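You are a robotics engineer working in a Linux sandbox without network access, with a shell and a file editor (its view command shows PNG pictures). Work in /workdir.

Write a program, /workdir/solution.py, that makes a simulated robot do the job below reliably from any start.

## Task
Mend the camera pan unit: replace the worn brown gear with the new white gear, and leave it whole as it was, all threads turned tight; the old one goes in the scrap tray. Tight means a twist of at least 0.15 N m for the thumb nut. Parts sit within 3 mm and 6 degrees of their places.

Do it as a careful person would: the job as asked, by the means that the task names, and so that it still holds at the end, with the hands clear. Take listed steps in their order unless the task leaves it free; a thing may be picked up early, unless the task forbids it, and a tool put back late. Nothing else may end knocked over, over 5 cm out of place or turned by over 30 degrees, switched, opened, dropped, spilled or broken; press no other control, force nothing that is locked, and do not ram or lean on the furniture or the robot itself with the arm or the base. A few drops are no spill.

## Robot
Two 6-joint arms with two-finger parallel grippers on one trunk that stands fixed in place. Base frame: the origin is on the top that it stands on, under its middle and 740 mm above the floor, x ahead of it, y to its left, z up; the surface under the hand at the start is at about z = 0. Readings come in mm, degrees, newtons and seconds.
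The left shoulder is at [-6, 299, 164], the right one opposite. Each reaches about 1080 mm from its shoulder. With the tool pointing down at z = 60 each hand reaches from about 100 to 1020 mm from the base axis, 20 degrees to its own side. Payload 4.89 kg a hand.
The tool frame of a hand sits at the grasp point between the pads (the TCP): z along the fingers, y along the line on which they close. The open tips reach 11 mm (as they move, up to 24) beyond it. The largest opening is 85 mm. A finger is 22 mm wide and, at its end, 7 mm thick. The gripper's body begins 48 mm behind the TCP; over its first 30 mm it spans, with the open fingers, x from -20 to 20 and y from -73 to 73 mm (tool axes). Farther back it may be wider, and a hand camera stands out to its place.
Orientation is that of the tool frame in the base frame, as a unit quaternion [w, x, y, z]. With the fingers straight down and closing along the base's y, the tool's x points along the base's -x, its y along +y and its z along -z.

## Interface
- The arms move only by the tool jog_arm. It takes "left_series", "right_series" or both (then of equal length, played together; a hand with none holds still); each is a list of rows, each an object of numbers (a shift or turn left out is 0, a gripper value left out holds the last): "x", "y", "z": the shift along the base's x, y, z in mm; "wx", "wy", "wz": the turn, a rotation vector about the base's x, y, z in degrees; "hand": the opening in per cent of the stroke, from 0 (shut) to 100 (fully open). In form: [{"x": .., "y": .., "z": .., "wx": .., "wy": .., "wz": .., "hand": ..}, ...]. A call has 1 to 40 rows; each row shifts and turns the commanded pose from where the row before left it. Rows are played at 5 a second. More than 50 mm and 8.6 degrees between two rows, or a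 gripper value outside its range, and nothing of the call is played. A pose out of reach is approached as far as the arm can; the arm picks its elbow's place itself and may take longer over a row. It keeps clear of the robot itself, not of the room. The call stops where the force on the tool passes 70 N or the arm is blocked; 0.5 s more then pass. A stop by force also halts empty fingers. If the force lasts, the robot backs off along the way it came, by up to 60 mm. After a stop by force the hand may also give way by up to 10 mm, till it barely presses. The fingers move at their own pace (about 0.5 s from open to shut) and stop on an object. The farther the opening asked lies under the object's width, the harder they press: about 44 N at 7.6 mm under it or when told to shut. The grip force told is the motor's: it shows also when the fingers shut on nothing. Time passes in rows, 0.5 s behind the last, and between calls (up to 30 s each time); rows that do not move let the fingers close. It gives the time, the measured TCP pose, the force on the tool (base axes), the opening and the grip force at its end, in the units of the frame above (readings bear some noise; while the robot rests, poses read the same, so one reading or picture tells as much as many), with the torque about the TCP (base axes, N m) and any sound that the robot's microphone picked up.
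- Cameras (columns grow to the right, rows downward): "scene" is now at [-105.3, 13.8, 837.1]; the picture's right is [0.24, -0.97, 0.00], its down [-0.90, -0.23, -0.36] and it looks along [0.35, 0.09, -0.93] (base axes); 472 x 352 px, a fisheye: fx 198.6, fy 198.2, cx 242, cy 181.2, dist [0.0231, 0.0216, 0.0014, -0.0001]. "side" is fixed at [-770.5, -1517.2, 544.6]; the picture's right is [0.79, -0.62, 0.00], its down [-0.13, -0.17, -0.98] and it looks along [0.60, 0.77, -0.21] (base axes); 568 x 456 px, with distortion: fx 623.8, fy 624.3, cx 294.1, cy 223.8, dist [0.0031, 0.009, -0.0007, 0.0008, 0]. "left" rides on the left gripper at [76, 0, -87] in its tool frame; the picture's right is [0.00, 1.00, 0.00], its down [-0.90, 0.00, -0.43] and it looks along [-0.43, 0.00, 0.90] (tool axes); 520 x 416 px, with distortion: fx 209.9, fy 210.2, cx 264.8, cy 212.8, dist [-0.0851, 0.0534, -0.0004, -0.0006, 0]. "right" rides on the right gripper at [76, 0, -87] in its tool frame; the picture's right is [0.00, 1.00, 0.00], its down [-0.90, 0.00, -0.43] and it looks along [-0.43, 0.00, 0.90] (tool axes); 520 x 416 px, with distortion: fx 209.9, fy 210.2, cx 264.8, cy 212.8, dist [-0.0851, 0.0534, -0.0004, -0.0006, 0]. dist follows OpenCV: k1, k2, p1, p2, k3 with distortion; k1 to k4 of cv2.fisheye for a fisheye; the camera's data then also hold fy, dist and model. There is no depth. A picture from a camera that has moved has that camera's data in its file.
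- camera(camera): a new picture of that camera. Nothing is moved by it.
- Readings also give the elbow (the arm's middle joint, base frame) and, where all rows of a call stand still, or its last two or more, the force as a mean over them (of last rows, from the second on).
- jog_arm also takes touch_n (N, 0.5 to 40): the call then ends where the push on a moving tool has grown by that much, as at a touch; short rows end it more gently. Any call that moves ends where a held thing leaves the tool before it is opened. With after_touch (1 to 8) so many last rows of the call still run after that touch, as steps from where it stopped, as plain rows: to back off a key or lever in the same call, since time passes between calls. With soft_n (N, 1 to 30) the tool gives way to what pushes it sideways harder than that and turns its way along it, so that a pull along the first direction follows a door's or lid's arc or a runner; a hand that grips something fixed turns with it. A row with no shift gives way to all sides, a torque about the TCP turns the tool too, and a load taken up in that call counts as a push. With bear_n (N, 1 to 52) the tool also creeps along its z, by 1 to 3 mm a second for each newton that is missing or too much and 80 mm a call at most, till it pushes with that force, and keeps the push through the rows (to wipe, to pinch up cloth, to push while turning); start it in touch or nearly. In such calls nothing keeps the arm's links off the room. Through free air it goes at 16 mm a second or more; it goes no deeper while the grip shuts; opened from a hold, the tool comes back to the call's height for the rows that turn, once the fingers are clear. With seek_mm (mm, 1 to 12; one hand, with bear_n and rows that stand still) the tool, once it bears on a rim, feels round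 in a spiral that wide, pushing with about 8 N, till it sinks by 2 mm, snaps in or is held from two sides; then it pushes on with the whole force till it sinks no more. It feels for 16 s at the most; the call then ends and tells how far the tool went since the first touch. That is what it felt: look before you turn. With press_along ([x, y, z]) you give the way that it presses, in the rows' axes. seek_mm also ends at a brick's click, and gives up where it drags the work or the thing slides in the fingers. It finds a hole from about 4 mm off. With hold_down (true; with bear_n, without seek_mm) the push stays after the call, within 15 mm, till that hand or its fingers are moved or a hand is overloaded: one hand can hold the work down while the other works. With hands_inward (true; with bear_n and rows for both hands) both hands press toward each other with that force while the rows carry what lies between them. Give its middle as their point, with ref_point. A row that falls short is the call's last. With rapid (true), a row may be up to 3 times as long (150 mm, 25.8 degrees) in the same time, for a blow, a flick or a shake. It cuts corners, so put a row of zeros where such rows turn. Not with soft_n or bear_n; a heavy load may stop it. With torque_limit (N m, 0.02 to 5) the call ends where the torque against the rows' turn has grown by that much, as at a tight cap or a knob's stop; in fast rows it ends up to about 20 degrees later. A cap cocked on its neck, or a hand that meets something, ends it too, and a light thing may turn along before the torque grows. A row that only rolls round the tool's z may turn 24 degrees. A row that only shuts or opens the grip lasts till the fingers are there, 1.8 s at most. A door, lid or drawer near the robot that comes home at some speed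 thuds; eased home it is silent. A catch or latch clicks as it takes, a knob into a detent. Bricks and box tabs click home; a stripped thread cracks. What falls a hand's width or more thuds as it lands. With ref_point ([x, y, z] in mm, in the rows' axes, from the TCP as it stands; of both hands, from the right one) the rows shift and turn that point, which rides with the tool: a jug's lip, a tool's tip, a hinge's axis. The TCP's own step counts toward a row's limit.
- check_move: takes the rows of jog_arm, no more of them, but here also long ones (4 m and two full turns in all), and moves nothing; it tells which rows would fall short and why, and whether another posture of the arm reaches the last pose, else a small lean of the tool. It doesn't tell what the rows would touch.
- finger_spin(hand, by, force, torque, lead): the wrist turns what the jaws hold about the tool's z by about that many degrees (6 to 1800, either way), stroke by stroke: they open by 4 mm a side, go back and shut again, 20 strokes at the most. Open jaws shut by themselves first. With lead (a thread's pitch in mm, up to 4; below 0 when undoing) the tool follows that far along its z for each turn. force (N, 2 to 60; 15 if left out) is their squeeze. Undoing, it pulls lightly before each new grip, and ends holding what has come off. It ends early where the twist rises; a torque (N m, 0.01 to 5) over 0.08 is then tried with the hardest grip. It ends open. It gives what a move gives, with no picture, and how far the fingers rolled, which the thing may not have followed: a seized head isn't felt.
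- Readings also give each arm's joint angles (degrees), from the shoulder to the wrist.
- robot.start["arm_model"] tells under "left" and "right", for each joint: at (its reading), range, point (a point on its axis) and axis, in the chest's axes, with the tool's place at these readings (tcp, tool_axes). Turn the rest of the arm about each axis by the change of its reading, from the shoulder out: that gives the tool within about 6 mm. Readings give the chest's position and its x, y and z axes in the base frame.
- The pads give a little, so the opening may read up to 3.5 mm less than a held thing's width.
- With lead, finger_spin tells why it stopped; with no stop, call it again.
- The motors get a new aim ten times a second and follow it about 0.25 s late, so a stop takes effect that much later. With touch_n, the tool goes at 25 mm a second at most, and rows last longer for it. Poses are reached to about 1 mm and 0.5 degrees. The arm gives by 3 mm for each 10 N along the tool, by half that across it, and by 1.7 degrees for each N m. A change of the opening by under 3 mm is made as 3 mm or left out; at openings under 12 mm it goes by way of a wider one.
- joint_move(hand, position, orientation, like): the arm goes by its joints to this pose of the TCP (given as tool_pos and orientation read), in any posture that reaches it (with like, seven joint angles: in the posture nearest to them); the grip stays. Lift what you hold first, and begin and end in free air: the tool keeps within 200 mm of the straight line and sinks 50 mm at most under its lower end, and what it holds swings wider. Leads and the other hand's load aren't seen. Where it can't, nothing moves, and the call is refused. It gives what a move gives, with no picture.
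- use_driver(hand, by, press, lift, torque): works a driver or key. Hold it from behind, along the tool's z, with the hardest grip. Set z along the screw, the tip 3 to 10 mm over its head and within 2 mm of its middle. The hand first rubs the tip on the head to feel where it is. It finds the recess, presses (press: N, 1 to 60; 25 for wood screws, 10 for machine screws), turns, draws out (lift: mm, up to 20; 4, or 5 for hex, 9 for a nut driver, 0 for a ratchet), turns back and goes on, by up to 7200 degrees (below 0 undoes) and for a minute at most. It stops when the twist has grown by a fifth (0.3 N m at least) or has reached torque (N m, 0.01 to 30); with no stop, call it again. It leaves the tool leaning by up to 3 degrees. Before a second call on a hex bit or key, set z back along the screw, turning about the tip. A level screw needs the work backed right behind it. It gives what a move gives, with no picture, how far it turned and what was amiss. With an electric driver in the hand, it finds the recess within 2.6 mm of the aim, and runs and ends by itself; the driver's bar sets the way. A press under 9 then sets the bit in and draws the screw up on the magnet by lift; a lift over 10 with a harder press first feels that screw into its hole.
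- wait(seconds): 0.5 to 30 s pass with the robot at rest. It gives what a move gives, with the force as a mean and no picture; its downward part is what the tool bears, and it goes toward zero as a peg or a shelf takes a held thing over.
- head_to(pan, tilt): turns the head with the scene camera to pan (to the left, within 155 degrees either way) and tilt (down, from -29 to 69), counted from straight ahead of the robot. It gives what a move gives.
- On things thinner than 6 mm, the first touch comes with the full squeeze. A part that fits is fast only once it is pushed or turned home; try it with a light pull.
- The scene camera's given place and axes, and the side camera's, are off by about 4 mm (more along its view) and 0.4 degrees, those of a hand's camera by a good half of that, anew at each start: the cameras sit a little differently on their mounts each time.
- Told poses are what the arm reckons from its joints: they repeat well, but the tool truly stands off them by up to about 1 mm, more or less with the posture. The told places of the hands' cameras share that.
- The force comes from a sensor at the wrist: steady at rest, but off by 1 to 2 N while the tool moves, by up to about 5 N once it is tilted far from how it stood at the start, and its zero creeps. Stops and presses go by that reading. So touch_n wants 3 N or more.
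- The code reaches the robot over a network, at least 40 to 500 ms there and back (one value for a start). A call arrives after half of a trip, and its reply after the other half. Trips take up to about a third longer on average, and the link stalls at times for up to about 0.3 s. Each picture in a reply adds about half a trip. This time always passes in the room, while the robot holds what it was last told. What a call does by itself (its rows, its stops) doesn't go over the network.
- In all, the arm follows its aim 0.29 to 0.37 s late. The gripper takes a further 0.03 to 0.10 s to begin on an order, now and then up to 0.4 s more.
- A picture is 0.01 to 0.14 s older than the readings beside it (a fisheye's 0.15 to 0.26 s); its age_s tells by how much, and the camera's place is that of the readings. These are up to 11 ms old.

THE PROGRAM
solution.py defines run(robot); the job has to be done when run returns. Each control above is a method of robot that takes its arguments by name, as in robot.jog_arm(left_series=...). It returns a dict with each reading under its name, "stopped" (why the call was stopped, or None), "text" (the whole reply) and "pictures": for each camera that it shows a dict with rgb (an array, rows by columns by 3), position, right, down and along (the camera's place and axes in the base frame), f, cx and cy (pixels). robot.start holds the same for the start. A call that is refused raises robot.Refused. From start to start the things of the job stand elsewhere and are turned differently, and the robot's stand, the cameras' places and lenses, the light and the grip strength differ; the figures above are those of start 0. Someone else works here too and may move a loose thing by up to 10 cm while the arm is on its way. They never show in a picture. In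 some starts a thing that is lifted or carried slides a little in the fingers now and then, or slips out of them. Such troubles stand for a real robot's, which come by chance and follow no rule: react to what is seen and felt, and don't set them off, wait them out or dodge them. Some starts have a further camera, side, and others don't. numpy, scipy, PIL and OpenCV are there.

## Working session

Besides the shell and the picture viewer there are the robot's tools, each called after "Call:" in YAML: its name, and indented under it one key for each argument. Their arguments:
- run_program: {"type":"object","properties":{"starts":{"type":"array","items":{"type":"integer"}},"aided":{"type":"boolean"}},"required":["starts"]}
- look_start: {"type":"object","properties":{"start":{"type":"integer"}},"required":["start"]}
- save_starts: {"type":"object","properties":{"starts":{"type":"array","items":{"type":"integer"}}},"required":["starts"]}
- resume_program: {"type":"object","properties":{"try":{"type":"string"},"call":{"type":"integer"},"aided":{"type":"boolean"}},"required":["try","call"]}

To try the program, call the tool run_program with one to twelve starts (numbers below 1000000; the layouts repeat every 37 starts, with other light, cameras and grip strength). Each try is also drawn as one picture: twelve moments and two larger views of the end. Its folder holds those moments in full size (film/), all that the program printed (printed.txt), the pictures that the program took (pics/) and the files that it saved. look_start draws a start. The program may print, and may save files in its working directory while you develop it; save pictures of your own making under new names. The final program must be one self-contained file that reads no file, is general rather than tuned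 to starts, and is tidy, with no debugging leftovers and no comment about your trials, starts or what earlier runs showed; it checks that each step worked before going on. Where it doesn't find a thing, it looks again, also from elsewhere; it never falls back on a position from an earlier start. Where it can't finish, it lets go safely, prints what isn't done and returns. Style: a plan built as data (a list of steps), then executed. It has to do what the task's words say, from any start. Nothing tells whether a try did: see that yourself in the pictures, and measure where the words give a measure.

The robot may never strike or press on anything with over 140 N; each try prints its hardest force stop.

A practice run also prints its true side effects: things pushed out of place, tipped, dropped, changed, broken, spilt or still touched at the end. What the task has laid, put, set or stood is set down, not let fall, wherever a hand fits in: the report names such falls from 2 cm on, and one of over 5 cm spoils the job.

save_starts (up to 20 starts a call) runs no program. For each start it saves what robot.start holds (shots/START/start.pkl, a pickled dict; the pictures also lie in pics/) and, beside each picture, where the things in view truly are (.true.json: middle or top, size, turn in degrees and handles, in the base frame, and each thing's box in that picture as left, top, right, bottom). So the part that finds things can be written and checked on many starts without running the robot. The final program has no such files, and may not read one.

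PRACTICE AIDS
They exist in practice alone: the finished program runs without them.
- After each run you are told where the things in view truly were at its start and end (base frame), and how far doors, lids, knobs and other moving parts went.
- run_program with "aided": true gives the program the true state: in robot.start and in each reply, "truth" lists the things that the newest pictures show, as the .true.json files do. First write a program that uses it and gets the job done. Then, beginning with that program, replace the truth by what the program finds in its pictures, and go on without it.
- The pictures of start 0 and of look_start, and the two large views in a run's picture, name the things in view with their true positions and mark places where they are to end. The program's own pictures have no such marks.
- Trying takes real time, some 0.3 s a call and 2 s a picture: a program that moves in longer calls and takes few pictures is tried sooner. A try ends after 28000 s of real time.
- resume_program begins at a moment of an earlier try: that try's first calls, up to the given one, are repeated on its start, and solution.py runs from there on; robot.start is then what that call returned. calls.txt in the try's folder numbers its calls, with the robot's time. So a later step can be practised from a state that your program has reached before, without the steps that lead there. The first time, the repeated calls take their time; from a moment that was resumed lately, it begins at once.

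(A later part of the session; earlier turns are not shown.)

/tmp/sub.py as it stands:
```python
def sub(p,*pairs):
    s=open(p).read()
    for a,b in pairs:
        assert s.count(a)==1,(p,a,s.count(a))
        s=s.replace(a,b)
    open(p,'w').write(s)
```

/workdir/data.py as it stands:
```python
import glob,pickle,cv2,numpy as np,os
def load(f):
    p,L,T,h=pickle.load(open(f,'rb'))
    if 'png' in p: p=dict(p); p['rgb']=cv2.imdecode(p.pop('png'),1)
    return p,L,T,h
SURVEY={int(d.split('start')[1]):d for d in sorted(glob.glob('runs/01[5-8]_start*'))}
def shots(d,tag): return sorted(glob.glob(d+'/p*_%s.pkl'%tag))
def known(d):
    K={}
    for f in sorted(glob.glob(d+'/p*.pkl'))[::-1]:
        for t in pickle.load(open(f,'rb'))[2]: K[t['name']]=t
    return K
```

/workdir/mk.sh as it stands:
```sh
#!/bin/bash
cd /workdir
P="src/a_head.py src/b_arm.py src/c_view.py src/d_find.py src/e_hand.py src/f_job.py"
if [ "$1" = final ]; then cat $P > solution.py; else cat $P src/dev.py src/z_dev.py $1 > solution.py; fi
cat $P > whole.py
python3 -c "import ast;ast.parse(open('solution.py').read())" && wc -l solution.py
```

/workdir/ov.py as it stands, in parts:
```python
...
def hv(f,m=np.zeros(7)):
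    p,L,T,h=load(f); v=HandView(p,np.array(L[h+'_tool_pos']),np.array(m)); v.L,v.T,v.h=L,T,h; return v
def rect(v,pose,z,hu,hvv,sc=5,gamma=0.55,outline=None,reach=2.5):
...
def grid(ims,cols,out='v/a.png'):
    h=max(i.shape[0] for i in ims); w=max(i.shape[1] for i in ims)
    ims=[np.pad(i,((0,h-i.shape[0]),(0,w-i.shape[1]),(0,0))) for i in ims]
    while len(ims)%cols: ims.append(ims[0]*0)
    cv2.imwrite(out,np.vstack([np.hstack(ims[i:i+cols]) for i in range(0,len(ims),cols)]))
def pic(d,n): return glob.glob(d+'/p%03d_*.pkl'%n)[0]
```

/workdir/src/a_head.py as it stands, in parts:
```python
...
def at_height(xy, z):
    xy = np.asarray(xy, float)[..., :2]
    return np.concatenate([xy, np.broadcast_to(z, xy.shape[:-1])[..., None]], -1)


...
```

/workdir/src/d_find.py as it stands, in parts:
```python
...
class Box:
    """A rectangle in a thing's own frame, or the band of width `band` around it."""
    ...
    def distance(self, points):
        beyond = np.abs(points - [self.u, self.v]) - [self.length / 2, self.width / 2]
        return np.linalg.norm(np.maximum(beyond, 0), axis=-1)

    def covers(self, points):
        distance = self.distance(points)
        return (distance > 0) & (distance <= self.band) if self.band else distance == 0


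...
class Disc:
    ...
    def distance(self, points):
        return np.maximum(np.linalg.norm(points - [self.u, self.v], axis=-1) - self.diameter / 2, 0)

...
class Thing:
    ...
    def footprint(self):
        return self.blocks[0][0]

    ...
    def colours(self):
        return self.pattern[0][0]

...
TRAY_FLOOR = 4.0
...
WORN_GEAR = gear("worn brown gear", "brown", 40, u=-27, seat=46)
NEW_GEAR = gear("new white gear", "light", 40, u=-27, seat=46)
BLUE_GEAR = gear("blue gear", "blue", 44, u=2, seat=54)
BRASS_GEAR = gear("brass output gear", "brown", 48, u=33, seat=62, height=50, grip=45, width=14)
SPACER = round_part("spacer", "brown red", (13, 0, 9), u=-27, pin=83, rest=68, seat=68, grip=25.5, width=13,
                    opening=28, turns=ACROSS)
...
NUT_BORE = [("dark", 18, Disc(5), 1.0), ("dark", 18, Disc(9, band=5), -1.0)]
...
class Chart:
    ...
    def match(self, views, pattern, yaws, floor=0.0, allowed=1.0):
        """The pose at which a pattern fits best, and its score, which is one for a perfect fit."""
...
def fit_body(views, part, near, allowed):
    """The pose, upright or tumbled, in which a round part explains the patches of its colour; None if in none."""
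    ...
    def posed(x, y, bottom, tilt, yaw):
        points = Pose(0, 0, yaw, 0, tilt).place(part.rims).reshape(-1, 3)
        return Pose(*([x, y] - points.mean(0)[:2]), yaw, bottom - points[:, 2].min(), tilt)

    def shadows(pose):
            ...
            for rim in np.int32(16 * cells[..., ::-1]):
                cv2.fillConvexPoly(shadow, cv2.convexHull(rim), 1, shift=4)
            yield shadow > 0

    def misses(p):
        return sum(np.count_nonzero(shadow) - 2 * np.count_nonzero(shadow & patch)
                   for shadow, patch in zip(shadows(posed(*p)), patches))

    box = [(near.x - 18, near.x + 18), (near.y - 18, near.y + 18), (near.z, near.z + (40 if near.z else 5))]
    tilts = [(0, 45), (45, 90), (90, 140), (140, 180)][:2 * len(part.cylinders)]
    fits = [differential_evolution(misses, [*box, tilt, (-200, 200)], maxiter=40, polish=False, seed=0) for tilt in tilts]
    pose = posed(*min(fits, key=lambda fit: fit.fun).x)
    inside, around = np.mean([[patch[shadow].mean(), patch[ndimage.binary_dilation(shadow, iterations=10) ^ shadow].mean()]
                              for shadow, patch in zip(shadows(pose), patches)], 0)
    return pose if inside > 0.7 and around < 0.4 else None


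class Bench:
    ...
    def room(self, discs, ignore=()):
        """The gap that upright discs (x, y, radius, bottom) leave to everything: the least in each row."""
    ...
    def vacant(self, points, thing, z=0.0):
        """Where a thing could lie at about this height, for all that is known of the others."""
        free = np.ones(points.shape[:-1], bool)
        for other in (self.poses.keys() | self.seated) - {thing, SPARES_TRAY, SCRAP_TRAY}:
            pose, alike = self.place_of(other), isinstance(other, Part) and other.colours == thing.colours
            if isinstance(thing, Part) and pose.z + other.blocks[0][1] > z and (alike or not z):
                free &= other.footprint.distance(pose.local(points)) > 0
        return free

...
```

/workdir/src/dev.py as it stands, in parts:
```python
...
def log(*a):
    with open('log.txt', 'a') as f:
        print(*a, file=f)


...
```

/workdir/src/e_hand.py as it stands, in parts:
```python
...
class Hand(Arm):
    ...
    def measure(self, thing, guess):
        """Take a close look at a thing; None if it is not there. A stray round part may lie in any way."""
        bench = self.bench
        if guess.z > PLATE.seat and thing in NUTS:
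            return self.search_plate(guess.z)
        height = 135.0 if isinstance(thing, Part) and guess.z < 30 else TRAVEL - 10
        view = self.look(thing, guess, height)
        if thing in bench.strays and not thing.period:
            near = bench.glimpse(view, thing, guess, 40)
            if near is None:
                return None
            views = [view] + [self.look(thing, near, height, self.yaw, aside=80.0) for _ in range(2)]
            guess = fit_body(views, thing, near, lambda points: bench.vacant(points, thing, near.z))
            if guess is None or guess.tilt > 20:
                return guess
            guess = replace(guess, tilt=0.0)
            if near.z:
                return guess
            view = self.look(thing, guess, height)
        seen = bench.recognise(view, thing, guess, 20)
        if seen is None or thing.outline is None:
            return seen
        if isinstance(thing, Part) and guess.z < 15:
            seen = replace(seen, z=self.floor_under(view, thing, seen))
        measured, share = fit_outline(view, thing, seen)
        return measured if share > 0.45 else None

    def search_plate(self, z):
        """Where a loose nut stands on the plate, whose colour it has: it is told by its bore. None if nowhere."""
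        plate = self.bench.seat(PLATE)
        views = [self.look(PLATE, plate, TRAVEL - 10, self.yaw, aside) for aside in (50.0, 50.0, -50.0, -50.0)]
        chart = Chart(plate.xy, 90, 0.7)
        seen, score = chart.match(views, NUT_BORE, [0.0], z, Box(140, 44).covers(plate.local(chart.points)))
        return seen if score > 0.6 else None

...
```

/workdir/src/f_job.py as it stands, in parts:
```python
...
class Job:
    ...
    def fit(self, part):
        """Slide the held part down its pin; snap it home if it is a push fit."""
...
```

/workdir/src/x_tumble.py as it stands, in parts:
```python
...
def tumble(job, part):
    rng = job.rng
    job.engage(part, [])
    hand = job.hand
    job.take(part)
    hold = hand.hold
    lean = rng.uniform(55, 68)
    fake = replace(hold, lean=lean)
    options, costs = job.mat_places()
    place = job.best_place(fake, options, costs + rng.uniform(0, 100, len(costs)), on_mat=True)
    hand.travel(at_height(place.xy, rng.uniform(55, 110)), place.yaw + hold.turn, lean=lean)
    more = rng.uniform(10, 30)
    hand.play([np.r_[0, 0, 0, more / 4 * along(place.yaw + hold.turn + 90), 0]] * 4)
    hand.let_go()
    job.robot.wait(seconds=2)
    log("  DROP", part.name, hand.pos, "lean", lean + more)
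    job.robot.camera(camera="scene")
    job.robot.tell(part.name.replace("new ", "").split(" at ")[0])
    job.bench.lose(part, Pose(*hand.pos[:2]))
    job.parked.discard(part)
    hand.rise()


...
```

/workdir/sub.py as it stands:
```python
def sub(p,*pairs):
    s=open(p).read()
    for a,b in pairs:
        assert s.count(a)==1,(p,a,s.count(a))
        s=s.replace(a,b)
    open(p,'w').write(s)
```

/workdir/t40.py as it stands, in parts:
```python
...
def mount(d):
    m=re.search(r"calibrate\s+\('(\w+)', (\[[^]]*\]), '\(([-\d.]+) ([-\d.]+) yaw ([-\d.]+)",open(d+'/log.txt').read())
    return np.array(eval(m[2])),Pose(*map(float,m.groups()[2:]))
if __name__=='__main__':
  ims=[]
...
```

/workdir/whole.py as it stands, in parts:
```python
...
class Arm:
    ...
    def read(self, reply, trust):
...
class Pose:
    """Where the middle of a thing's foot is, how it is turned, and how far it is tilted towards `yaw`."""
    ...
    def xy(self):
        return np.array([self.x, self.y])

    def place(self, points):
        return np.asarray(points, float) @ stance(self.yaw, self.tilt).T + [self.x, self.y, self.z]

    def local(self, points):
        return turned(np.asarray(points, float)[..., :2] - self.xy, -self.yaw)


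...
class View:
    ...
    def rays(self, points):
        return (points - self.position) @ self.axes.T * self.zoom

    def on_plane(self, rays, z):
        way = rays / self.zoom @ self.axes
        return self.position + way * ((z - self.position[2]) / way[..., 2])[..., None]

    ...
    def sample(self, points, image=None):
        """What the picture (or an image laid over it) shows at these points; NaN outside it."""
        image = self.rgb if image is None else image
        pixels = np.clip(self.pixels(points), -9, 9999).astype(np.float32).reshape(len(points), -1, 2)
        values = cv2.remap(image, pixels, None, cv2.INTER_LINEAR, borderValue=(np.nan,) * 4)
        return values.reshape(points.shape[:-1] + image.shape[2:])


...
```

```bash
cd /workdir && for s in 4 9 33 19; do echo "--- $s"; grep -E "DROP|  T |body|> find|> straddle|!!|RESULT|== (recover|take )" runs/032_start$s/log.txt | grep -v "housing\|pan unit\|^ *T thumb nut.*92.0\]" | cut -c1-200 | head -60; done
```

```text
--- 4
== take study camera
   > straddle study camera (90.0, 38.0, 0.0)
== take thumb nut at the output end
   > straddle thumb nut at the output end (90.0, 27.6, 0.0)
  DROP thumb nut at the output end [ 319.8 -138.7   65.9] lean 88.60477869781421
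     T thumb nut [318.0, -153.0, 9.0] 175.0 180 [0.0, 18.0]
== take thumb nut at the output end
     body thumb nut at the output end near (319.80 -153.37 yaw 0.00 z 0.0) -> (319.41 -152.06 yaw -114.42 z 21.0 tilt 173) [319.0, -153.0, 12.1] unit (234.96 -0.62 yaw -86.64 z 0.0)
   > find thumb nut at the output end (319.41 -152.06 yaw -114.42 z 21.0 tilt 173)
     T thumb nut [318.0, -153.0, 9.0] 175.0 180 [0.0, 18.0]
   > straddle thumb nut at the output end (20.0, 25.5, 68.0)
     body thumb nut at the output end near (345.60 -158.27 yaw 0.00 z 0.0) -> (340.37 -165.53 yaw 59.02 z 12.0 tilt 90) [345.0, -157.8, 11.9] unit (234.96 -0.62 yaw -86.64 z 0.0)
   > find thumb nut at the output end (340.37 -165.53 yaw 59.02 z 12.0 tilt 90)
     T thumb nut [346.0, -156.0, 11.0] 175.0 59 [-7.0, 28.0]
   > straddle thumb nut at the output end (180.0, 25.5, 68.0)
     body thumb nut at the output end near (320.40 -143.30 yaw 0.00 z 0.0) -> (318.80 -144.53 yaw -18.76 z 4.0 tilt 5) [319.5, -144.8, 13.0] unit (234.96 -0.62 yaw -86.64 z 0.0)
   > find thumb nut at the output end (320.44 -145.02 yaw -18.76 z 0.0)
     T thumb nut [320.0, -145.0, 9.0] -138.0 0 [0.0, 18.0]
   > straddle thumb nut at the output end (280.0, 27.6, 0.0)
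  RESULT
     T thumb nut [100.0, 101.0, 9.0] -179.0 0 [0.0, 18.0]
== take new white gear
   > find new white gear (223.06 213.49 yaw 100.00 z 4.0)
     T white gear [223.0, 213.0, 15.0] -84.0 0 [4.0, 26.0]
   > straddle new white gear (180.0, 31.5, 0.0)
  DROP new white gear [ 319.5 -177.6   72.8] lean 79.16738533149271
     T white gear [319.0, -98.0, 11.0] -96.0 0 [0.0, 22.0]
== take new white gear
     body new white gear near (319.50 -97.60 yaw 0.00 z 0.0) -> (319.72 -98.63 yaw -158.57 z 5.1 tilt 1) [319.5, -98.7, 16.1] unit (234.96 -0.62 yaw -86.64 z 0.0)
   > find new white gear (319.54 -97.64 yaw -158.57 z 0.0)
     T white gear [319.0, -98.0, 11.0] -96.0 0 [0.0, 22.0]
   > straddle new white gear (320.0, 31.5, 0.0)
  RESULT
     T white gear [319.0, -140.0, 11.0] -117.0 0 [0.0, 22.0]
--- 9
== take study camera
   > straddle study camera (-90.0, 38.0, 0.0)
== take thumb nut at the output end
   > straddle thumb nut at the output end (270.0, 27.6, 0.0)
  DROP thumb nut at the output end [319.5 139.4  95.7] lean 76.11289885301508
     T thumb nut [323.0, 146.0, 9.0] 122.0 180 [0.0, 18.0]
== take thumb nut at the output end
     body thumb nut at the output end near (323.17 146.73 yaw 0.00 z 0.0) -> (322.15 146.45 yaw 22.17 z 19.4 tilt 177) [322.6, 146.6, 10.5] unit (167.16 30.86 yaw -111.71 z 0.0)
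   > find thumb nut at the output end (322.15 146.45 yaw 22.17 z 19.4 tilt 177)
     T thumb nut [323.0, 146.0, 9.0] 122.0 180 [0.0, 18.0]
   > straddle thumb nut at the output end (60.0, 25.5, 68.0)
     body thumb nut at the output end near (317.97 138.37 yaw 0.00 z 0.0) -> None None unit (167.16 30.86 yaw -111.71 z 0.0)
     body thumb nut at the output end near (226.30 96.20 yaw 0.00 z 44.0) -> None None unit (167.16 30.86 yaw -111.71 z 0.0)
     body thumb nut at the output end near (317.97 138.37 yaw 0.00 z 0.0) -> (323.97 145.06 yaw -136.31 z 11.0 tilt 83) [317.5, 138.9, 12.1] unit (167.16 30.86 yaw -111.71 z 0.0)
   > find thumb nut at the output end (323.97 145.06 yaw -136.31 z 11.0 tilt 83)
     T thumb nut [316.0, 136.0, 10.0] -170.0 57 [-7.0, 27.0]
   > straddle thumb nut at the output end (180.0, 25.5, 68.0)
     body thumb nut at the output end near (312.17 125.93 yaw 0.00 z 0.0) -> (311.72 126.83 yaw -112.80 z 2.2 tilt 0) [311.7, 126.8, 11.2] unit (167.16 30.86 yaw -111.71 z 0.0)
   > find thumb nut at the output end (311.86 126.50 yaw -112.80 z 0.0)
     T thumb nut [312.0, 126.0, 9.0] -137.0 0 [0.0, 18.0]
   > straddle thumb nut at the output end (80.0, 27.6, 0.0)
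  RESULT
     T thumb nut [260.0, -100.0, 9.0] -174.0 0 [0.0, 18.0]
== take new white gear
   > find new white gear (246.78 320.07 yaw 120.00 z 4.0)
     T white gear [248.0, 320.0, 15.0] -65.0 0 [4.0, 26.0]
   > straddle new white gear (180.0, 31.5, 0.0)
  DROP new white gear [319.4 139.3 107.6] lean 75.47269854450843
     T white gear [262.0, 30.0, 11.0] 50.0 0 [0.0, 22.0]
== take new white gear
     body new white gear near (262.73 32.63 yaw 0.00 z 0.0) -> (261.98 30.29 yaw 178.44 z 2.9 tilt 8) [260.5, 30.3, 13.8] unit (167.16 30.86 yaw -111.71 z 0.0)
   > find new white gear (261.41 30.32 yaw 178.44 z 0.0)
     T white gear [262.0, 30.0, 11.0] 50.0 0 [0.0, 22.0]
   > straddle new white gear (100.0, 31.5, 0.0)
  RESULT
     T white gear [281.0, 160.0, 11.0] 22.0 0 [0.0, 22.0]
--- 33
== take study camera
   > straddle study camera (-90.0, 38.0, 0.0)
== take thumb nut at the output end
   > straddle thumb nut at the output end (270.0, 27.6, 0.0)
  DROP thumb nut at the output end [160.5  80.7  65.2] lean 72.88105980691904
     T thumb nut [153.0, 84.0, 9.0] 61.0 180 [0.0, 18.0]
== take thumb nut at the output end
     body thumb nut at the output end near (153.17 84.37 yaw 0.00 z 0.0) -> (152.31 86.93 yaw -82.87 z 20.6 tilt 163) [152.6, 84.3, 12.0] unit (265.10 53.99 yaw -64.43 z 0.0)
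   > find thumb nut at the output end (152.31 86.93 yaw -82.87 z 20.6 tilt 163)
     T thumb nut [153.0, 84.0, 9.0] 61.0 180 [0.0, 18.0]
   > straddle thumb nut at the output end (80.0, 25.5, 68.0)
     body thumb nut at the output end near (371.63 -230.73 yaw 0.00 z 0.0) -> (378.92 -223.99 yaw -133.25 z 13.0 tilt 79) [372.9, -230.4, 14.7] unit (265.10 53.99 yaw -64.43 z 0.0)
   > find thumb nut at the output end (378.92 -223.99 yaw -133.25 z 13.0 tilt 79)
     T thumb nut [373.0, -232.0, 11.0] 23.0 90 [0.0, 23.0]
   > straddle thumb nut at the output end (180.0, 25.5, 68.0)
  !! take thumb nut at the output end Trouble('the fingers did not close on the thumb nut at the output end')
== recover 
== take thumb nut at the output end
     body thumb nut at the output end near (463.25 -267.99 yaw 0.00 z 0.0) -> (461.39 -258.83 yaw -87.43 z 15.3 tilt 86) [461.8, -267.8, 16.0] unit (265.10 53.99 yaw -64.43 z 0.0)
   > find thumb nut at the output end (461.39 -258.83 yaw -87.43 z 15.3 tilt 86)
     T thumb nut [463.0, -269.0, 11.0] 72.0 90 [-4.0, 26.0]
   > straddle thumb nut at the output end (180.0, 25.5, 68.0)
  !! take thumb nut at the output end Trouble('the fingers did not close on the thumb nut at the output end')
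== recover 
== take thumb nut at the output end
     body thumb nut at the output end near (459.56 -242.33 yaw 0.00 z 0.0) -> (469.24 -241.84 yaw -175.70 z 14.5 tilt 91) [460.3, -242.5, 14.3] unit (265.10 53.99 yaw -64.43 z 0.0)
   > find thumb nut at the output end (469.24 -241.84 yaw -175.70 z 14.5 tilt 91)
     T thumb nut [460.0, -242.0, 11.0] -86.0 90 [-4.0, 26.0]
  !! straddle thumb nut at the output end OutOfReach('the right hand has no room or reach')
  !! take thumb nut at the output end OutOfReach('the right hand has no room or reach')
== recover 
== take thumb nut at the output end
     body thumb nut at the output end near (458.24 -243.68 yaw 0.00 z 0.0) -> (469.12 -241.57 yaw -176.56 z 13.1 tilt 90) [460.1, -242.1, 13.2] unit (265.05 53.88 yaw -64.77 z 0.0)
   > find thumb nut at the output end (469.12 -241.57 yaw -176.56 z 13.1 tilt 90)
     T thumb nut [460.0, -242.0, 11.0] -86.0 90 [-4.0, 26.0]
  !! straddle thumb nut at the output end OutOfReach('the left hand has no room or reach')
  !! take thumb nut at the output end OutOfReach('the left hand has no room or reach')
== recover 
== take thumb nut at the output end
     body thumb nut at the output end near (458.12 -243.40 yaw 0.00 z 0.0) -> (454.45 -234.12 yaw -61.00 z 17.6 tilt 100) [458.7, -241.9, 16.0] unit (265.05 53.88 yaw -64.77 z 0.0)
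   > find thumb nut at the output end (454.45 -234.12 yaw -61.00 z 17.6 tilt 100)
     T thumb nut [460.0, -242.0, 11.0] -86.0 90 [-4.0, 26.0]
   > straddle thumb nut at the output end (180.0, 25.5, 68.0)
  !! take thumb nut at the output end Trouble('the fingers did not close on the thumb nut at the output end')
== recover 
== take thumb nut at the output end
     body thumb nut at the output end near (463.61 -252.45 yaw 0.00 z 0.0) -> (473.36 -247.52 yaw -152.13 z 14.7 tilt 91) [465.4, -251.7, 14.5] unit (265.05 53.88 yaw -64.77 z 0.0)
   > find thumb nut at the output end (473.36 -247.52 yaw -152.13 z 14.7 tilt 91)
     T thumb nut [465.0, -251.0, 11.0] 120.0 90 [-1.0, 23.0]
   > straddle thumb nut at the output end (180.0, 25.5, 68.0)
     body thumb nut at the output end near (350.73 -253.80 yaw 0.00 z 0.0) -> (351.23 -254.16 yaw 64.78 z 2.9 tilt 1) [351.3, -254.0, 11.9] unit (265.05 53.88 yaw -64.77 z 0.0)
   > find thumb nut at the output end (350.40 -254.15 yaw 64.78 z 0.0)
     T thumb nut [351.0, -254.0, 9.0] 148.0 0 [0.0, 18.0]
   > straddle thumb nut at the output end (300.0, 27.6, 0.0)
  RESULT
     T thumb nut [141.0, 100.0, 9.0] 142.0 0 [0.0, 18.0]
== take new white gear
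   > find new white gear (220.88 277.30 yaw 110.00 z 4.0)
     T white gear [221.0, 278.0, 15.0] -68.0 0 [4.0, 26.0]
   > straddle new white gear (180.0, 31.5, 0.0)
--- 19
== take study camera
   > straddle study camera (-90.0, 38.0, 0.0)
== take thumb nut at the output end
   > straddle thumb nut at the output end (270.0, 27.6, 0.0)
  DROP thumb nut at the output end [ 301.4 -259.5   65.7] lean 80.79586755871662
     T thumb nut [311.0, -265.0, 9.0] -117.0 180 [0.0, 18.0]
== take thumb nut at the output end
     body thumb nut at the output end near (310.57 -265.00 yaw 0.00 z 0.0) -> (310.52 -265.24 yaw -33.50 z 20.0 tilt 175) [311.2, -265.7, 11.0] unit (161.21 65.33 yaw -61.23 z 0.0)
   > find thumb nut at the output end (310.52 -265.24 yaw -33.50 z 20.0 tilt 175)
     T thumb nut [311.0, -265.0, 9.0] -117.0 180 [0.0, 18.0]
   > straddle thumb nut at the output end (0.0, 25.5, 68.0)
     body thumb nut at the output end near (316.13 -239.80 yaw 0.00 z 0.0) -> None None unit (161.21 65.33 yaw -61.23 z 0.0)
   > find thumb nut at the output end (136.01 129.73 yaw 0.00 z 84.0)
     T thumb nut [314.0, -236.0, 10.0] -163.0 57 [-7.0, 27.0]
   > straddle thumb nut at the output end (160.0, 27.6, 0.0)
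  !! take thumb nut at the output end Trouble('the thumb nut at the output end slipped out of the fingers')
== recover 
== take thumb nut at the output end
     body thumb nut at the output end near (134.27 167.90 yaw 0.00 z 0.0) -> None None unit (161.21 65.33 yaw -61.23 z 0.0)
     body thumb nut at the output end near (255.27 122.07 yaw 0.00 z 0.0) -> None None unit (161.21 65.33 yaw -61.23 z 0.0)
     body thumb nut at the output end near (24.27 -37.43 yaw 0.00 z 0.0) -> None None unit (161.21 65.33 yaw -61.23 z 0.0)
  #224 check: right hand would fall short: row 1, 2, 3 (row 1: the arm would meet the robot's body; short by 80.0 mm and 70.0 degrees; another posture of 
     body thumb nut at the output end near (9.60 -42.93 yaw 0.00 z 0.0) -> None None unit (161.21 65.33 yaw -61.23 z 0.0)
     body thumb nut at the output end near (4.10 48.73 yaw 0.00 z 0.0) -> (13.76 40.87 yaw 178.02 z 17.9 tilt 112) [5.4, 41.2, 14.5] unit (161.21 65.33 yaw -61.23 z 0.0)
   > find thumb nut at the output end (13.76 40.87 yaw 178.02 z 17.9 tilt 112)
     T thumb nut [314.0, -236.0, 10.0] -163.0 57 [-7.0, 27.0]
  !! straddle thumb nut at the output end OutOfReach('the right hand has no room or reach')
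  !! take thumb nut at the output end OutOfReach('the right hand has no room or reach')
== recover 
== take thumb nut at the output end
  #278 check: left hand would fall short: row 1, 2, 3 (row 1: the arm would meet the robot's body; short by 235.0 mm and 171.0 degrees; another posture of
  #279 check: left hand would fall short: row 1, 2, 3 (row 1: the arm would meet the robot's body; short by 215.0 mm and 140.0 degrees; another posture of
  #288 580s jog_ l [-25.6, 83.9, 184.7] yaw -160.5 F[0.2, 0.1, -0.1] M[-0.01, 0.03, 0.0] w85.0  left hand out of reach, approached as far as the arm can: row 20 (row 20: the arm would meet the robot's
  #289 581s jog_ l [-25.5, 83.8, 184.7] yaw -160.4 F[0.2, 0.1, 0.0] M[-0.01, 0.02, 0.0] w85.0  left hand out of reach, approached as far as the arm can: row 1 (row 1: the arm would meet the robot's bo
  #290 582s jog_ l [-25.5, 83.8, 184.7] yaw -160.4 F[0.1, 0.4, 0.1] M[-0.05, 0.02, 0.01] w85.0  left hand out of reach, approached as far as the arm can: row 1 (row 1: the arm would meet the robot's b
  #291 583s jog_ l [-25.5, 83.8, 184.7] yaw -160.4 F[0.4, 0.3, -0.1] M[-0.02, 0.05, 0.0] w85.0  left hand out of reach, approached as far as the arm can: row 1 (row 1: the arm would meet the robot's b
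   > find thumb nut at the output end (102.48 169.80 yaw 0.00 z 84.0)
     T thumb nut [314.0, -236.0, 10.0] -163.0 57 [-7.0, 27.0]
  !! straddle thumb nut at the output end OutOfReach('the left hand has no room or reach')
  !! take thumb nut at the output end OutOfReach('the left hand has no room or reach')
== recover 
== take thumb nut at the output end
     body thumb nut at the output end near (8.98 371.47 yaw 0.00 z 0.0) -> None None unit (128.38 106.10 yaw -61.13 z 0.0)
     body thumb nut at the output end near (102.48 371.47 yaw 0.00 z 0.0) -> None None unit (128.38 106.10 yaw -61.13 z 0.0)
     body thumb nut at the output end near (60.32 166.13 yaw 0.00 z 44.0) -> None None unit (128.38 106.10 yaw -61.13 z 0.0)
     body thumb nut at the output end near (113.48 195.47 yaw 0.00 z 44.0) -> None None unit (128.38 106.10 yaw -61.13 z 0.0)
     body thumb nut at the output end near (18.33 39.50 yaw 0.00 z 0.0) -> (11.86 40.80 yaw 177.32 z 4.6 tilt 40) [6.0, 41.1, 11.5] unit (128.38 106.10 yaw -61.13 z 0.0)
   > find thumb nut at the output end (11.86 40.80 yaw 177.32 z 4.6 tilt 40)
     T thumb nut [314.0, -236.0, 10.0] -163.0 57 [-7.0, 27.0]
  !! straddle thumb nut at the output end OutOfReach('the right hand has no room or reach')
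  !! take thumb nut at the output end OutOfReach('the right hand has no room or reach')
== recover 
== take thumb nut at the output end
  #468 check: left hand would fall short: row 1, 2, 3 (row 1: the arm would meet the robot's body; short by 203.0 mm and 166.0 degrees; another posture of
  #469 check: left hand would fall short: row 1, 2, 3 (row 1: the arm would meet the robot's body; short by 237.0 mm and 170.0 degrees; another posture of
  #470 check: left hand would fall short: row 1, 2, 3 (row 1: the arm would meet the robot's body; short by 215.0 mm and 139.0 degrees; another posture of
  #476 check: left hand would fall short: row 1, 2, 3 (row 1: the arm would meet the robot's body; short by 90.0 mm and 87.0 degrees; another posture of t
  #480 830s jog_ l [-28.0, 85.2, 184.8] yaw -160.1 F[0.3, -0.3, -0.4] M[0.07, 0.04, -0.01] w85.0  left hand out of reach, approached as far as the arm can: row 20 (row 20: the arm would meet the robot
  #481 830s jog_ l [-27.9, 85.3, 184.8] yaw -160.0 F[0.4, -0.2, -0.3] M[0.03, 0.06, 0.0] w85.0  left hand out of reach, approached as far as the arm can: row 1 (row 1: the arm would meet the robot's b
  #482 831s jog_ l [-27.9, 85.3, 184.7] yaw -160.0 F[0.3, -0.1, -0.1] M[0.04, 0.04, -0.01] w85.0  left hand out of reach, approached as far as the arm can: row 1 (row 1: the arm would meet the robot's
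```

```bash
cd /workdir && cat > t41.py <<'E'
from ov import *
import re,sys
def cases(d):
    """(part, near, result, files, truth) for each body fit in a run"""
    L=open(d+'/log.txt').read().split('\n'); pics=[]; mounts={}; out=[]
    for l in L:
        m=re.match(r"\s+#(\d+) picture (left|right)",l)
        if m: pics.append(int(m[1]))
        m=re.search(r"calibrate\s+\('(\w+)', (\[[^]]*\])",l)
        if m: mounts[m[1]]=np.array(eval(m[2]))
        m=re.match(r"\s+body (.*) near \((\S+) (\S+) yaw \S+ z (\S+)\) -> .* unit \((\S+) (\S+) yaw (\S+)",l)
        if m:
            part=[p for p in (MOTOR_NUT,OUTPUT_NUT,SPACER,NEW_GEAR,BLUE_GEAR,BRASS_GEAR,WORN_GEAR) if p.name==m[1]][0]
            near=Pose(float(m[2]),float(m[3]),0,float(m[4])); U=Pose(*map(float,m.groups()[4:]))
            vs=[hv(pic(d,n),mounts[load(pic(d,n))[3]]) for n in pics[-3:]]
            nm=part.name.replace('new ','').split(' at ')[0]
            T=[t for v in vs for t in v.T if nm in t['name'] and np.linalg.norm(t['centre'][:2]-near.xy)<25]
            out.append((part,near,U,vs,T[-1] if T else None))
    return out
def tile(v,part,near,pose,half=28,sc=3):
    z=near.z+part.height/2; P=Pose(near.x,near.y)
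    a=rect(v,P,z,half,half,sc)
    U,V=np.meshgrid(np.arange(-half,half,1/sc),np.arange(half,-half,-1/sc))
    m=np.nan_to_num(v.sample(P.place(np.stack([U,V,0*U+z],-1)),sum(v.colours[c] for c in part.colours.split())))>.5
    cv2.drawContours(a,cv2.findContours(m.astype(np.uint8),cv2.RETR_LIST,cv2.CHAIN_APPROX_NONE)[0],-1,(255,0,255),1)
    if pose:
        for rim in pose.place(part.rims):
            q=P.local(v.on_plane(v.rays(rim),z)); q=np.int32(np.c_[(q[:,0]+half)*sc,(half-q[:,1])*sc])
            cv2.polylines(a,[cv2.convexHull(q)],True,(0,255,255),1)
    return a
if __name__=='__main__':
    ims=[]
    for d in sys.argv[1:]:
        for part,near,U,vs,T in cases(d):
            if T is None or T['tilt'] in (0,180): continue
            pose=fit_body(vs,part,near,lambda p:True)
            print(d,part.name,T['centre'],T['tilt'],pose and (round(pose.tilt),round(pose.yaw)))
            ims+=[tile(v,part,near,pose) for v in vs]
    grid(ims,6)
E
python3 t41.py runs/032_start4 runs/032_start9 runs/032_start19 runs/032_start33
```

```text
runs/032_start4 thumb nut at the output end [346.0, -156.0, 11.0] 59 (90, 63)
runs/032_start9 thumb nut at the output end [316.0, 136.0, 10.0] 57 None
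runs/032_start9 thumb nut at the output end [316.0, 136.0, 10.0] 57 (84, -135)
runs/032_start19 thumb nut at the output end [314.0, -236.0, 10.0] 57 None
runs/032_start19 thumb nut at the output end [314.0, -236.0, 10.0] 57 None
runs/032_start33 thumb nut at the output end [373.0, -232.0, 11.0] 90 (90, 111)
runs/032_start33 thumb nut at the output end [463.0, -269.0, 11.0] 90 (103, -86)
runs/032_start33 thumb nut at the output end [460.0, -242.0, 11.0] 90 (92, -175)
runs/032_start33 thumb nut at the output end [460.0, -242.0, 11.0] 90 (79, 71)
runs/032_start33 thumb nut at the output end [460.0, -242.0, 11.0] 90 (102, -64)
runs/032_start33 thumb nut at the output end [465.0, -251.0, 11.0] 90 (92, -151)
```

View /workdir/v/a.png

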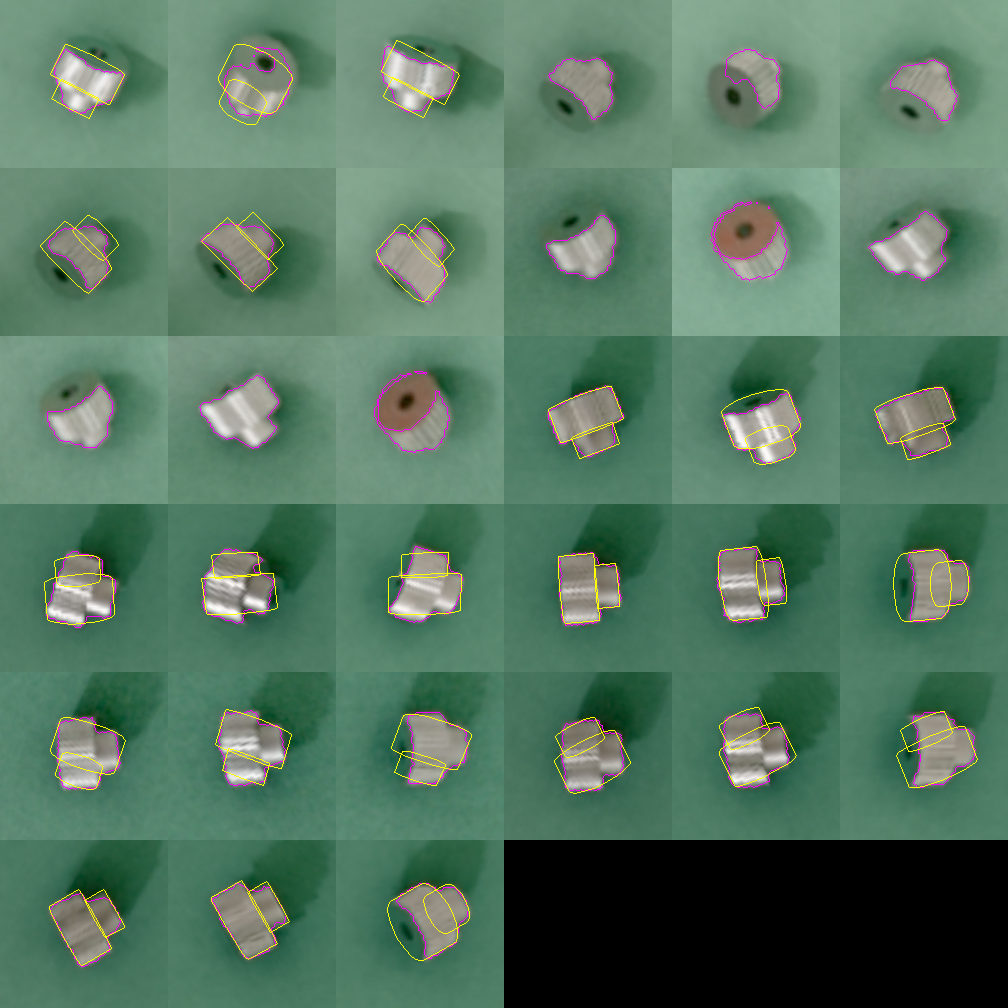

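```bash
cd /workdir && python3 - <<'E'
from sub import sub
sub('src/d_find.py',
('''    box = [(near.x - 18, near.x + 18), (near.y - 18, near.y + 18), (near.z, near.z + (40 if near.z else 5))]
    tilts = [(0, 45), (45, 90), (90, 140), (140, 180)][:2 * len(part.cylinders)]
    fits = [differential_evolution(misses, [*box, tilt, (-200, 200)], maxiter=40, polish=False, seed=0) for tilt in tilts]
    pose = posed(*min(fits, key=lambda fit: fit.fun).x)
    inside, around = np.mean([[patch[shadow].mean(), patch[ndimage.binary_dilation(shadow, iterations=10) ^ shadow].mean()]
                              for shadow, patch in zip(shadows(pose), patches)], 0)
    return pose if inside > 0.7 and around < 0.4 else None
''','''    def shares(shadow, patch):
        return patch[shadow].mean(), patch[ndimage.binary_dilation(shadow, iterations=10) ^ shadow].mean()

    box = [*(near.xy[:, None] + [-0.4 * size, 0.4 * size]), (near.z, near.z + (40 if near.z else TRAY_FLOOR))]
    ways = [((0, 45), (-200, 200)), ((135, 180), (-200, 200))]
    ways += [((45, 135), (yaw - 35, yaw + 35)) for yaw in range(0, 360, 60)]
    fits = [differential_evolution(misses, [*box, *way], popsize=8, maxiter=40, polish=False, seed=0) for way in ways]
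    x, y, bottom, tilt, yaw = min(fits, key=lambda fit: fit.fun).x
    pose = posed(x, y, bottom, 180 - tilt, yaw + 180) if part is SPACER and tilt > 90 else posed(x, y, bottom, tilt, yaw)
    inside, around = np.mean(list(map(shares, shadows(pose), patches)), 0)
    return pose if inside > 0.6 and around < 0.3 else None
'''),
('''            if isinstance(thing, Part) and pose.z + other.blocks[0][1] > z and (alike or not z):
                free &= other.footprint.distance(pose.local(points)) > 0
''','''            for area, top in other.blocks:
                if isinstance(thing, Part) and pose.z + top > z and (alike or not z):
                    free &= area.distance(pose.local(points)) > 0
'''))
sub('src/e_hand.py',
('''            return self.search_plate(guess.z)''','''            return self.search_plate(thing, guess.z)'''),
('''    def search_plate(self, z):''','''    def search_plate(self, nut, z):'''),
('''        seen, score = chart.match(views, NUT_BORE, [0.0], z, Box(140, 44).covers(plate.local(chart.points)))
        return seen if score > 0.6 else None''','''        room = self.bench.room(at_height(chart.points, 9.0)[..., None, [0, 1, 2, 2]] + [0, 0, 0, z], [nut])
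        seen, score = chart.match(views, NUT_BORE, [0.0], z, Box(140, 44).covers(plate.local(chart.points)) & (room > 0))
        return seen if score > 0.65 else None'''))
sub('src/x_tumble.py',('more = rng.uniform(10, 30)','more = rng.uniform(5, 18)'))
E
./mk.sh src/x_drop.py; time python3 t41.py runs/032_start4 runs/032_start9 runs/032_start19 runs/032_start33; grep -h -B1 -A1 "match.*z 84" runs/032_*/log.txt | grep match
```

```text
1581 solution.py
runs/032_start4 thumb nut at the output end [346.0, -156.0, 11.0] 59 (85, 75)
runs/032_start9 thumb nut at the output end [316.0, 136.0, 10.0] 57 (92, 231)
runs/032_start9 thumb nut at the output end [316.0, 136.0, 10.0] 57 (83, 226)
runs/032_start19 thumb nut at the output end [314.0, -236.0, 10.0] 57 (82, 240)
runs/032_start19 thumb nut at the output end [314.0, -236.0, 10.0] 57 (81, 232)
runs/032_start33 thumb nut at the output end [373.0, -232.0, 11.0] 90 (89, 112)
runs/032_start33 thumb nut at the output end [463.0, -269.0, 11.0] 90 (95, 161)
runs/032_start33 thumb nut at the output end [460.0, -242.0, 11.0] 90 (94, 185)
runs/032_start33 thumb nut at the output end [460.0, -242.0, 11.0] 90 (88, 184)
runs/032_start33 thumb nut at the output end [460.0, -242.0, 11.0] 90 (90, 183)
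runs/032_start33 thumb nut at the output end [465.0, -251.0, 11.0] 90 (92, 209)
     match (136.01 129.73 yaw 0.00 z 84.0) score 0.64
     match (184.31 61.13 yaw 0.00 z 84.0) score 0.49
     match (102.48 169.80 yaw 0.00 z 84.0) score 0.64
     match (103.88 171.90 yaw 0.00 z 84.0) score 0.55
     match (103.88 171.90 yaw 0.00 z 84.0) score 0.51
     match (102.48 169.80 yaw 0.00 z 84.0) score 0.65
     match (103.88 171.90 yaw 0.00 z 84.0) score 0.56
     match (103.18 171.20 yaw 0.00 z 84.0) score 0.55
     match (222.40 93.19 yaw 0.00 z 84.0) score 0.54
     match (167.86 87.56 yaw 0.00 z 84.0) score 0.56
real	0m17.894s
user	0m17.632s
sys	0m0.303s
```

View /workdir/v/a.png

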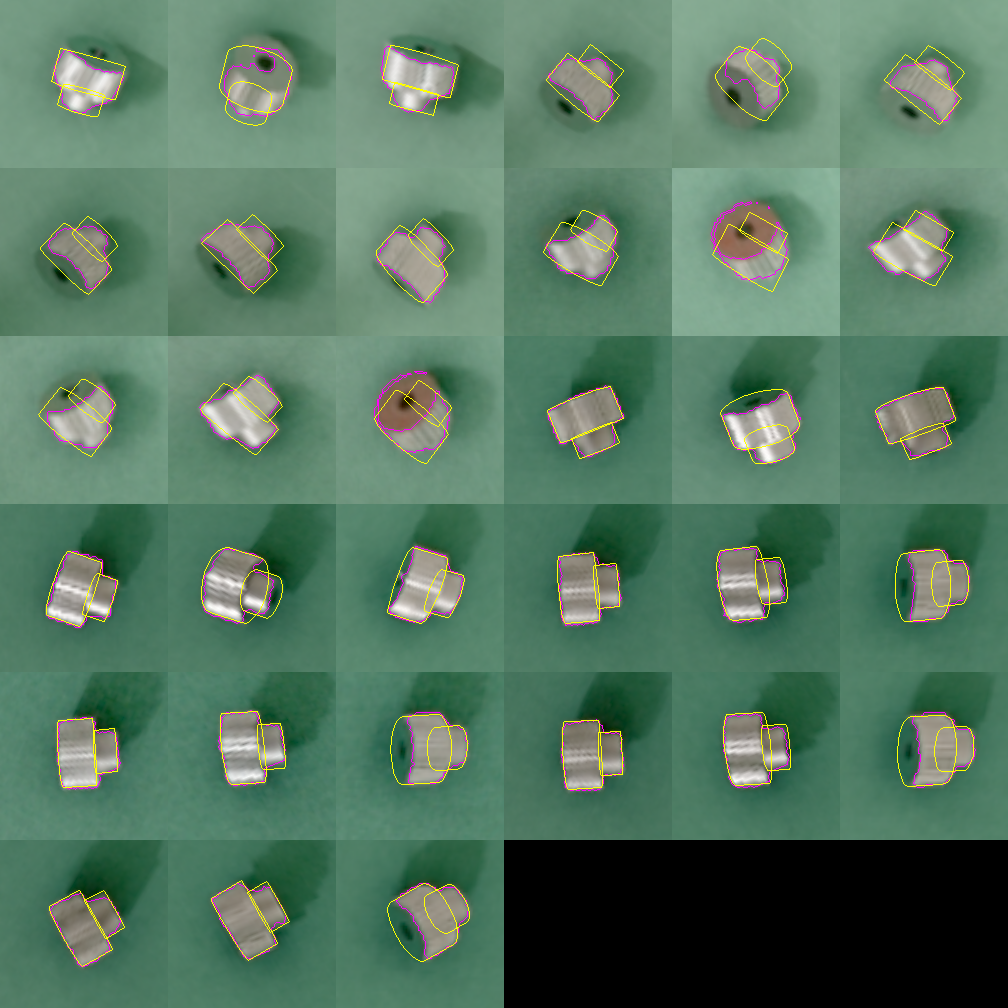

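```bash
cd /workdir && sed -i 's/return seen if score > 0.65 else None/return seen if score > 0.7 else None/' src/e_hand.py && ./mk.sh src/x_drop.py && cat > dr.sh <<'E'
#!/bin/bash
# drops and what became of them
for d in "$@"; do echo "--- $d"; python3 - $d <<'P'
import sys,re
L=open(sys.argv[1]+'/log.txt').read().split('\n'); last=None; show=0
for i,l in enumerate(L):
    if 'DROP' in l:
        ts=[x for x in L[i+1:i+9] if x.startswith('     T')]; ts=list(dict.fromkeys(ts))
        print(l[:100],'|',' '.join(re.sub(r'\s+T [a-z ]*','',t) for t in ts)); show=1
    elif '!!' in l and 'slipped' not in l and l[-40:]!=last: print('    ',l[:150]); last=l[-40:]
    elif 'body' in l[:12]: print('    ',re.sub(r'body .* near','near',l.split(' unit')[0]).strip()[:120])
    elif 'z 84.0) score' in l: print('    ',l.strip())
P
done
E
chmod +x dr.sh
```

```text
1581 solution.py
```

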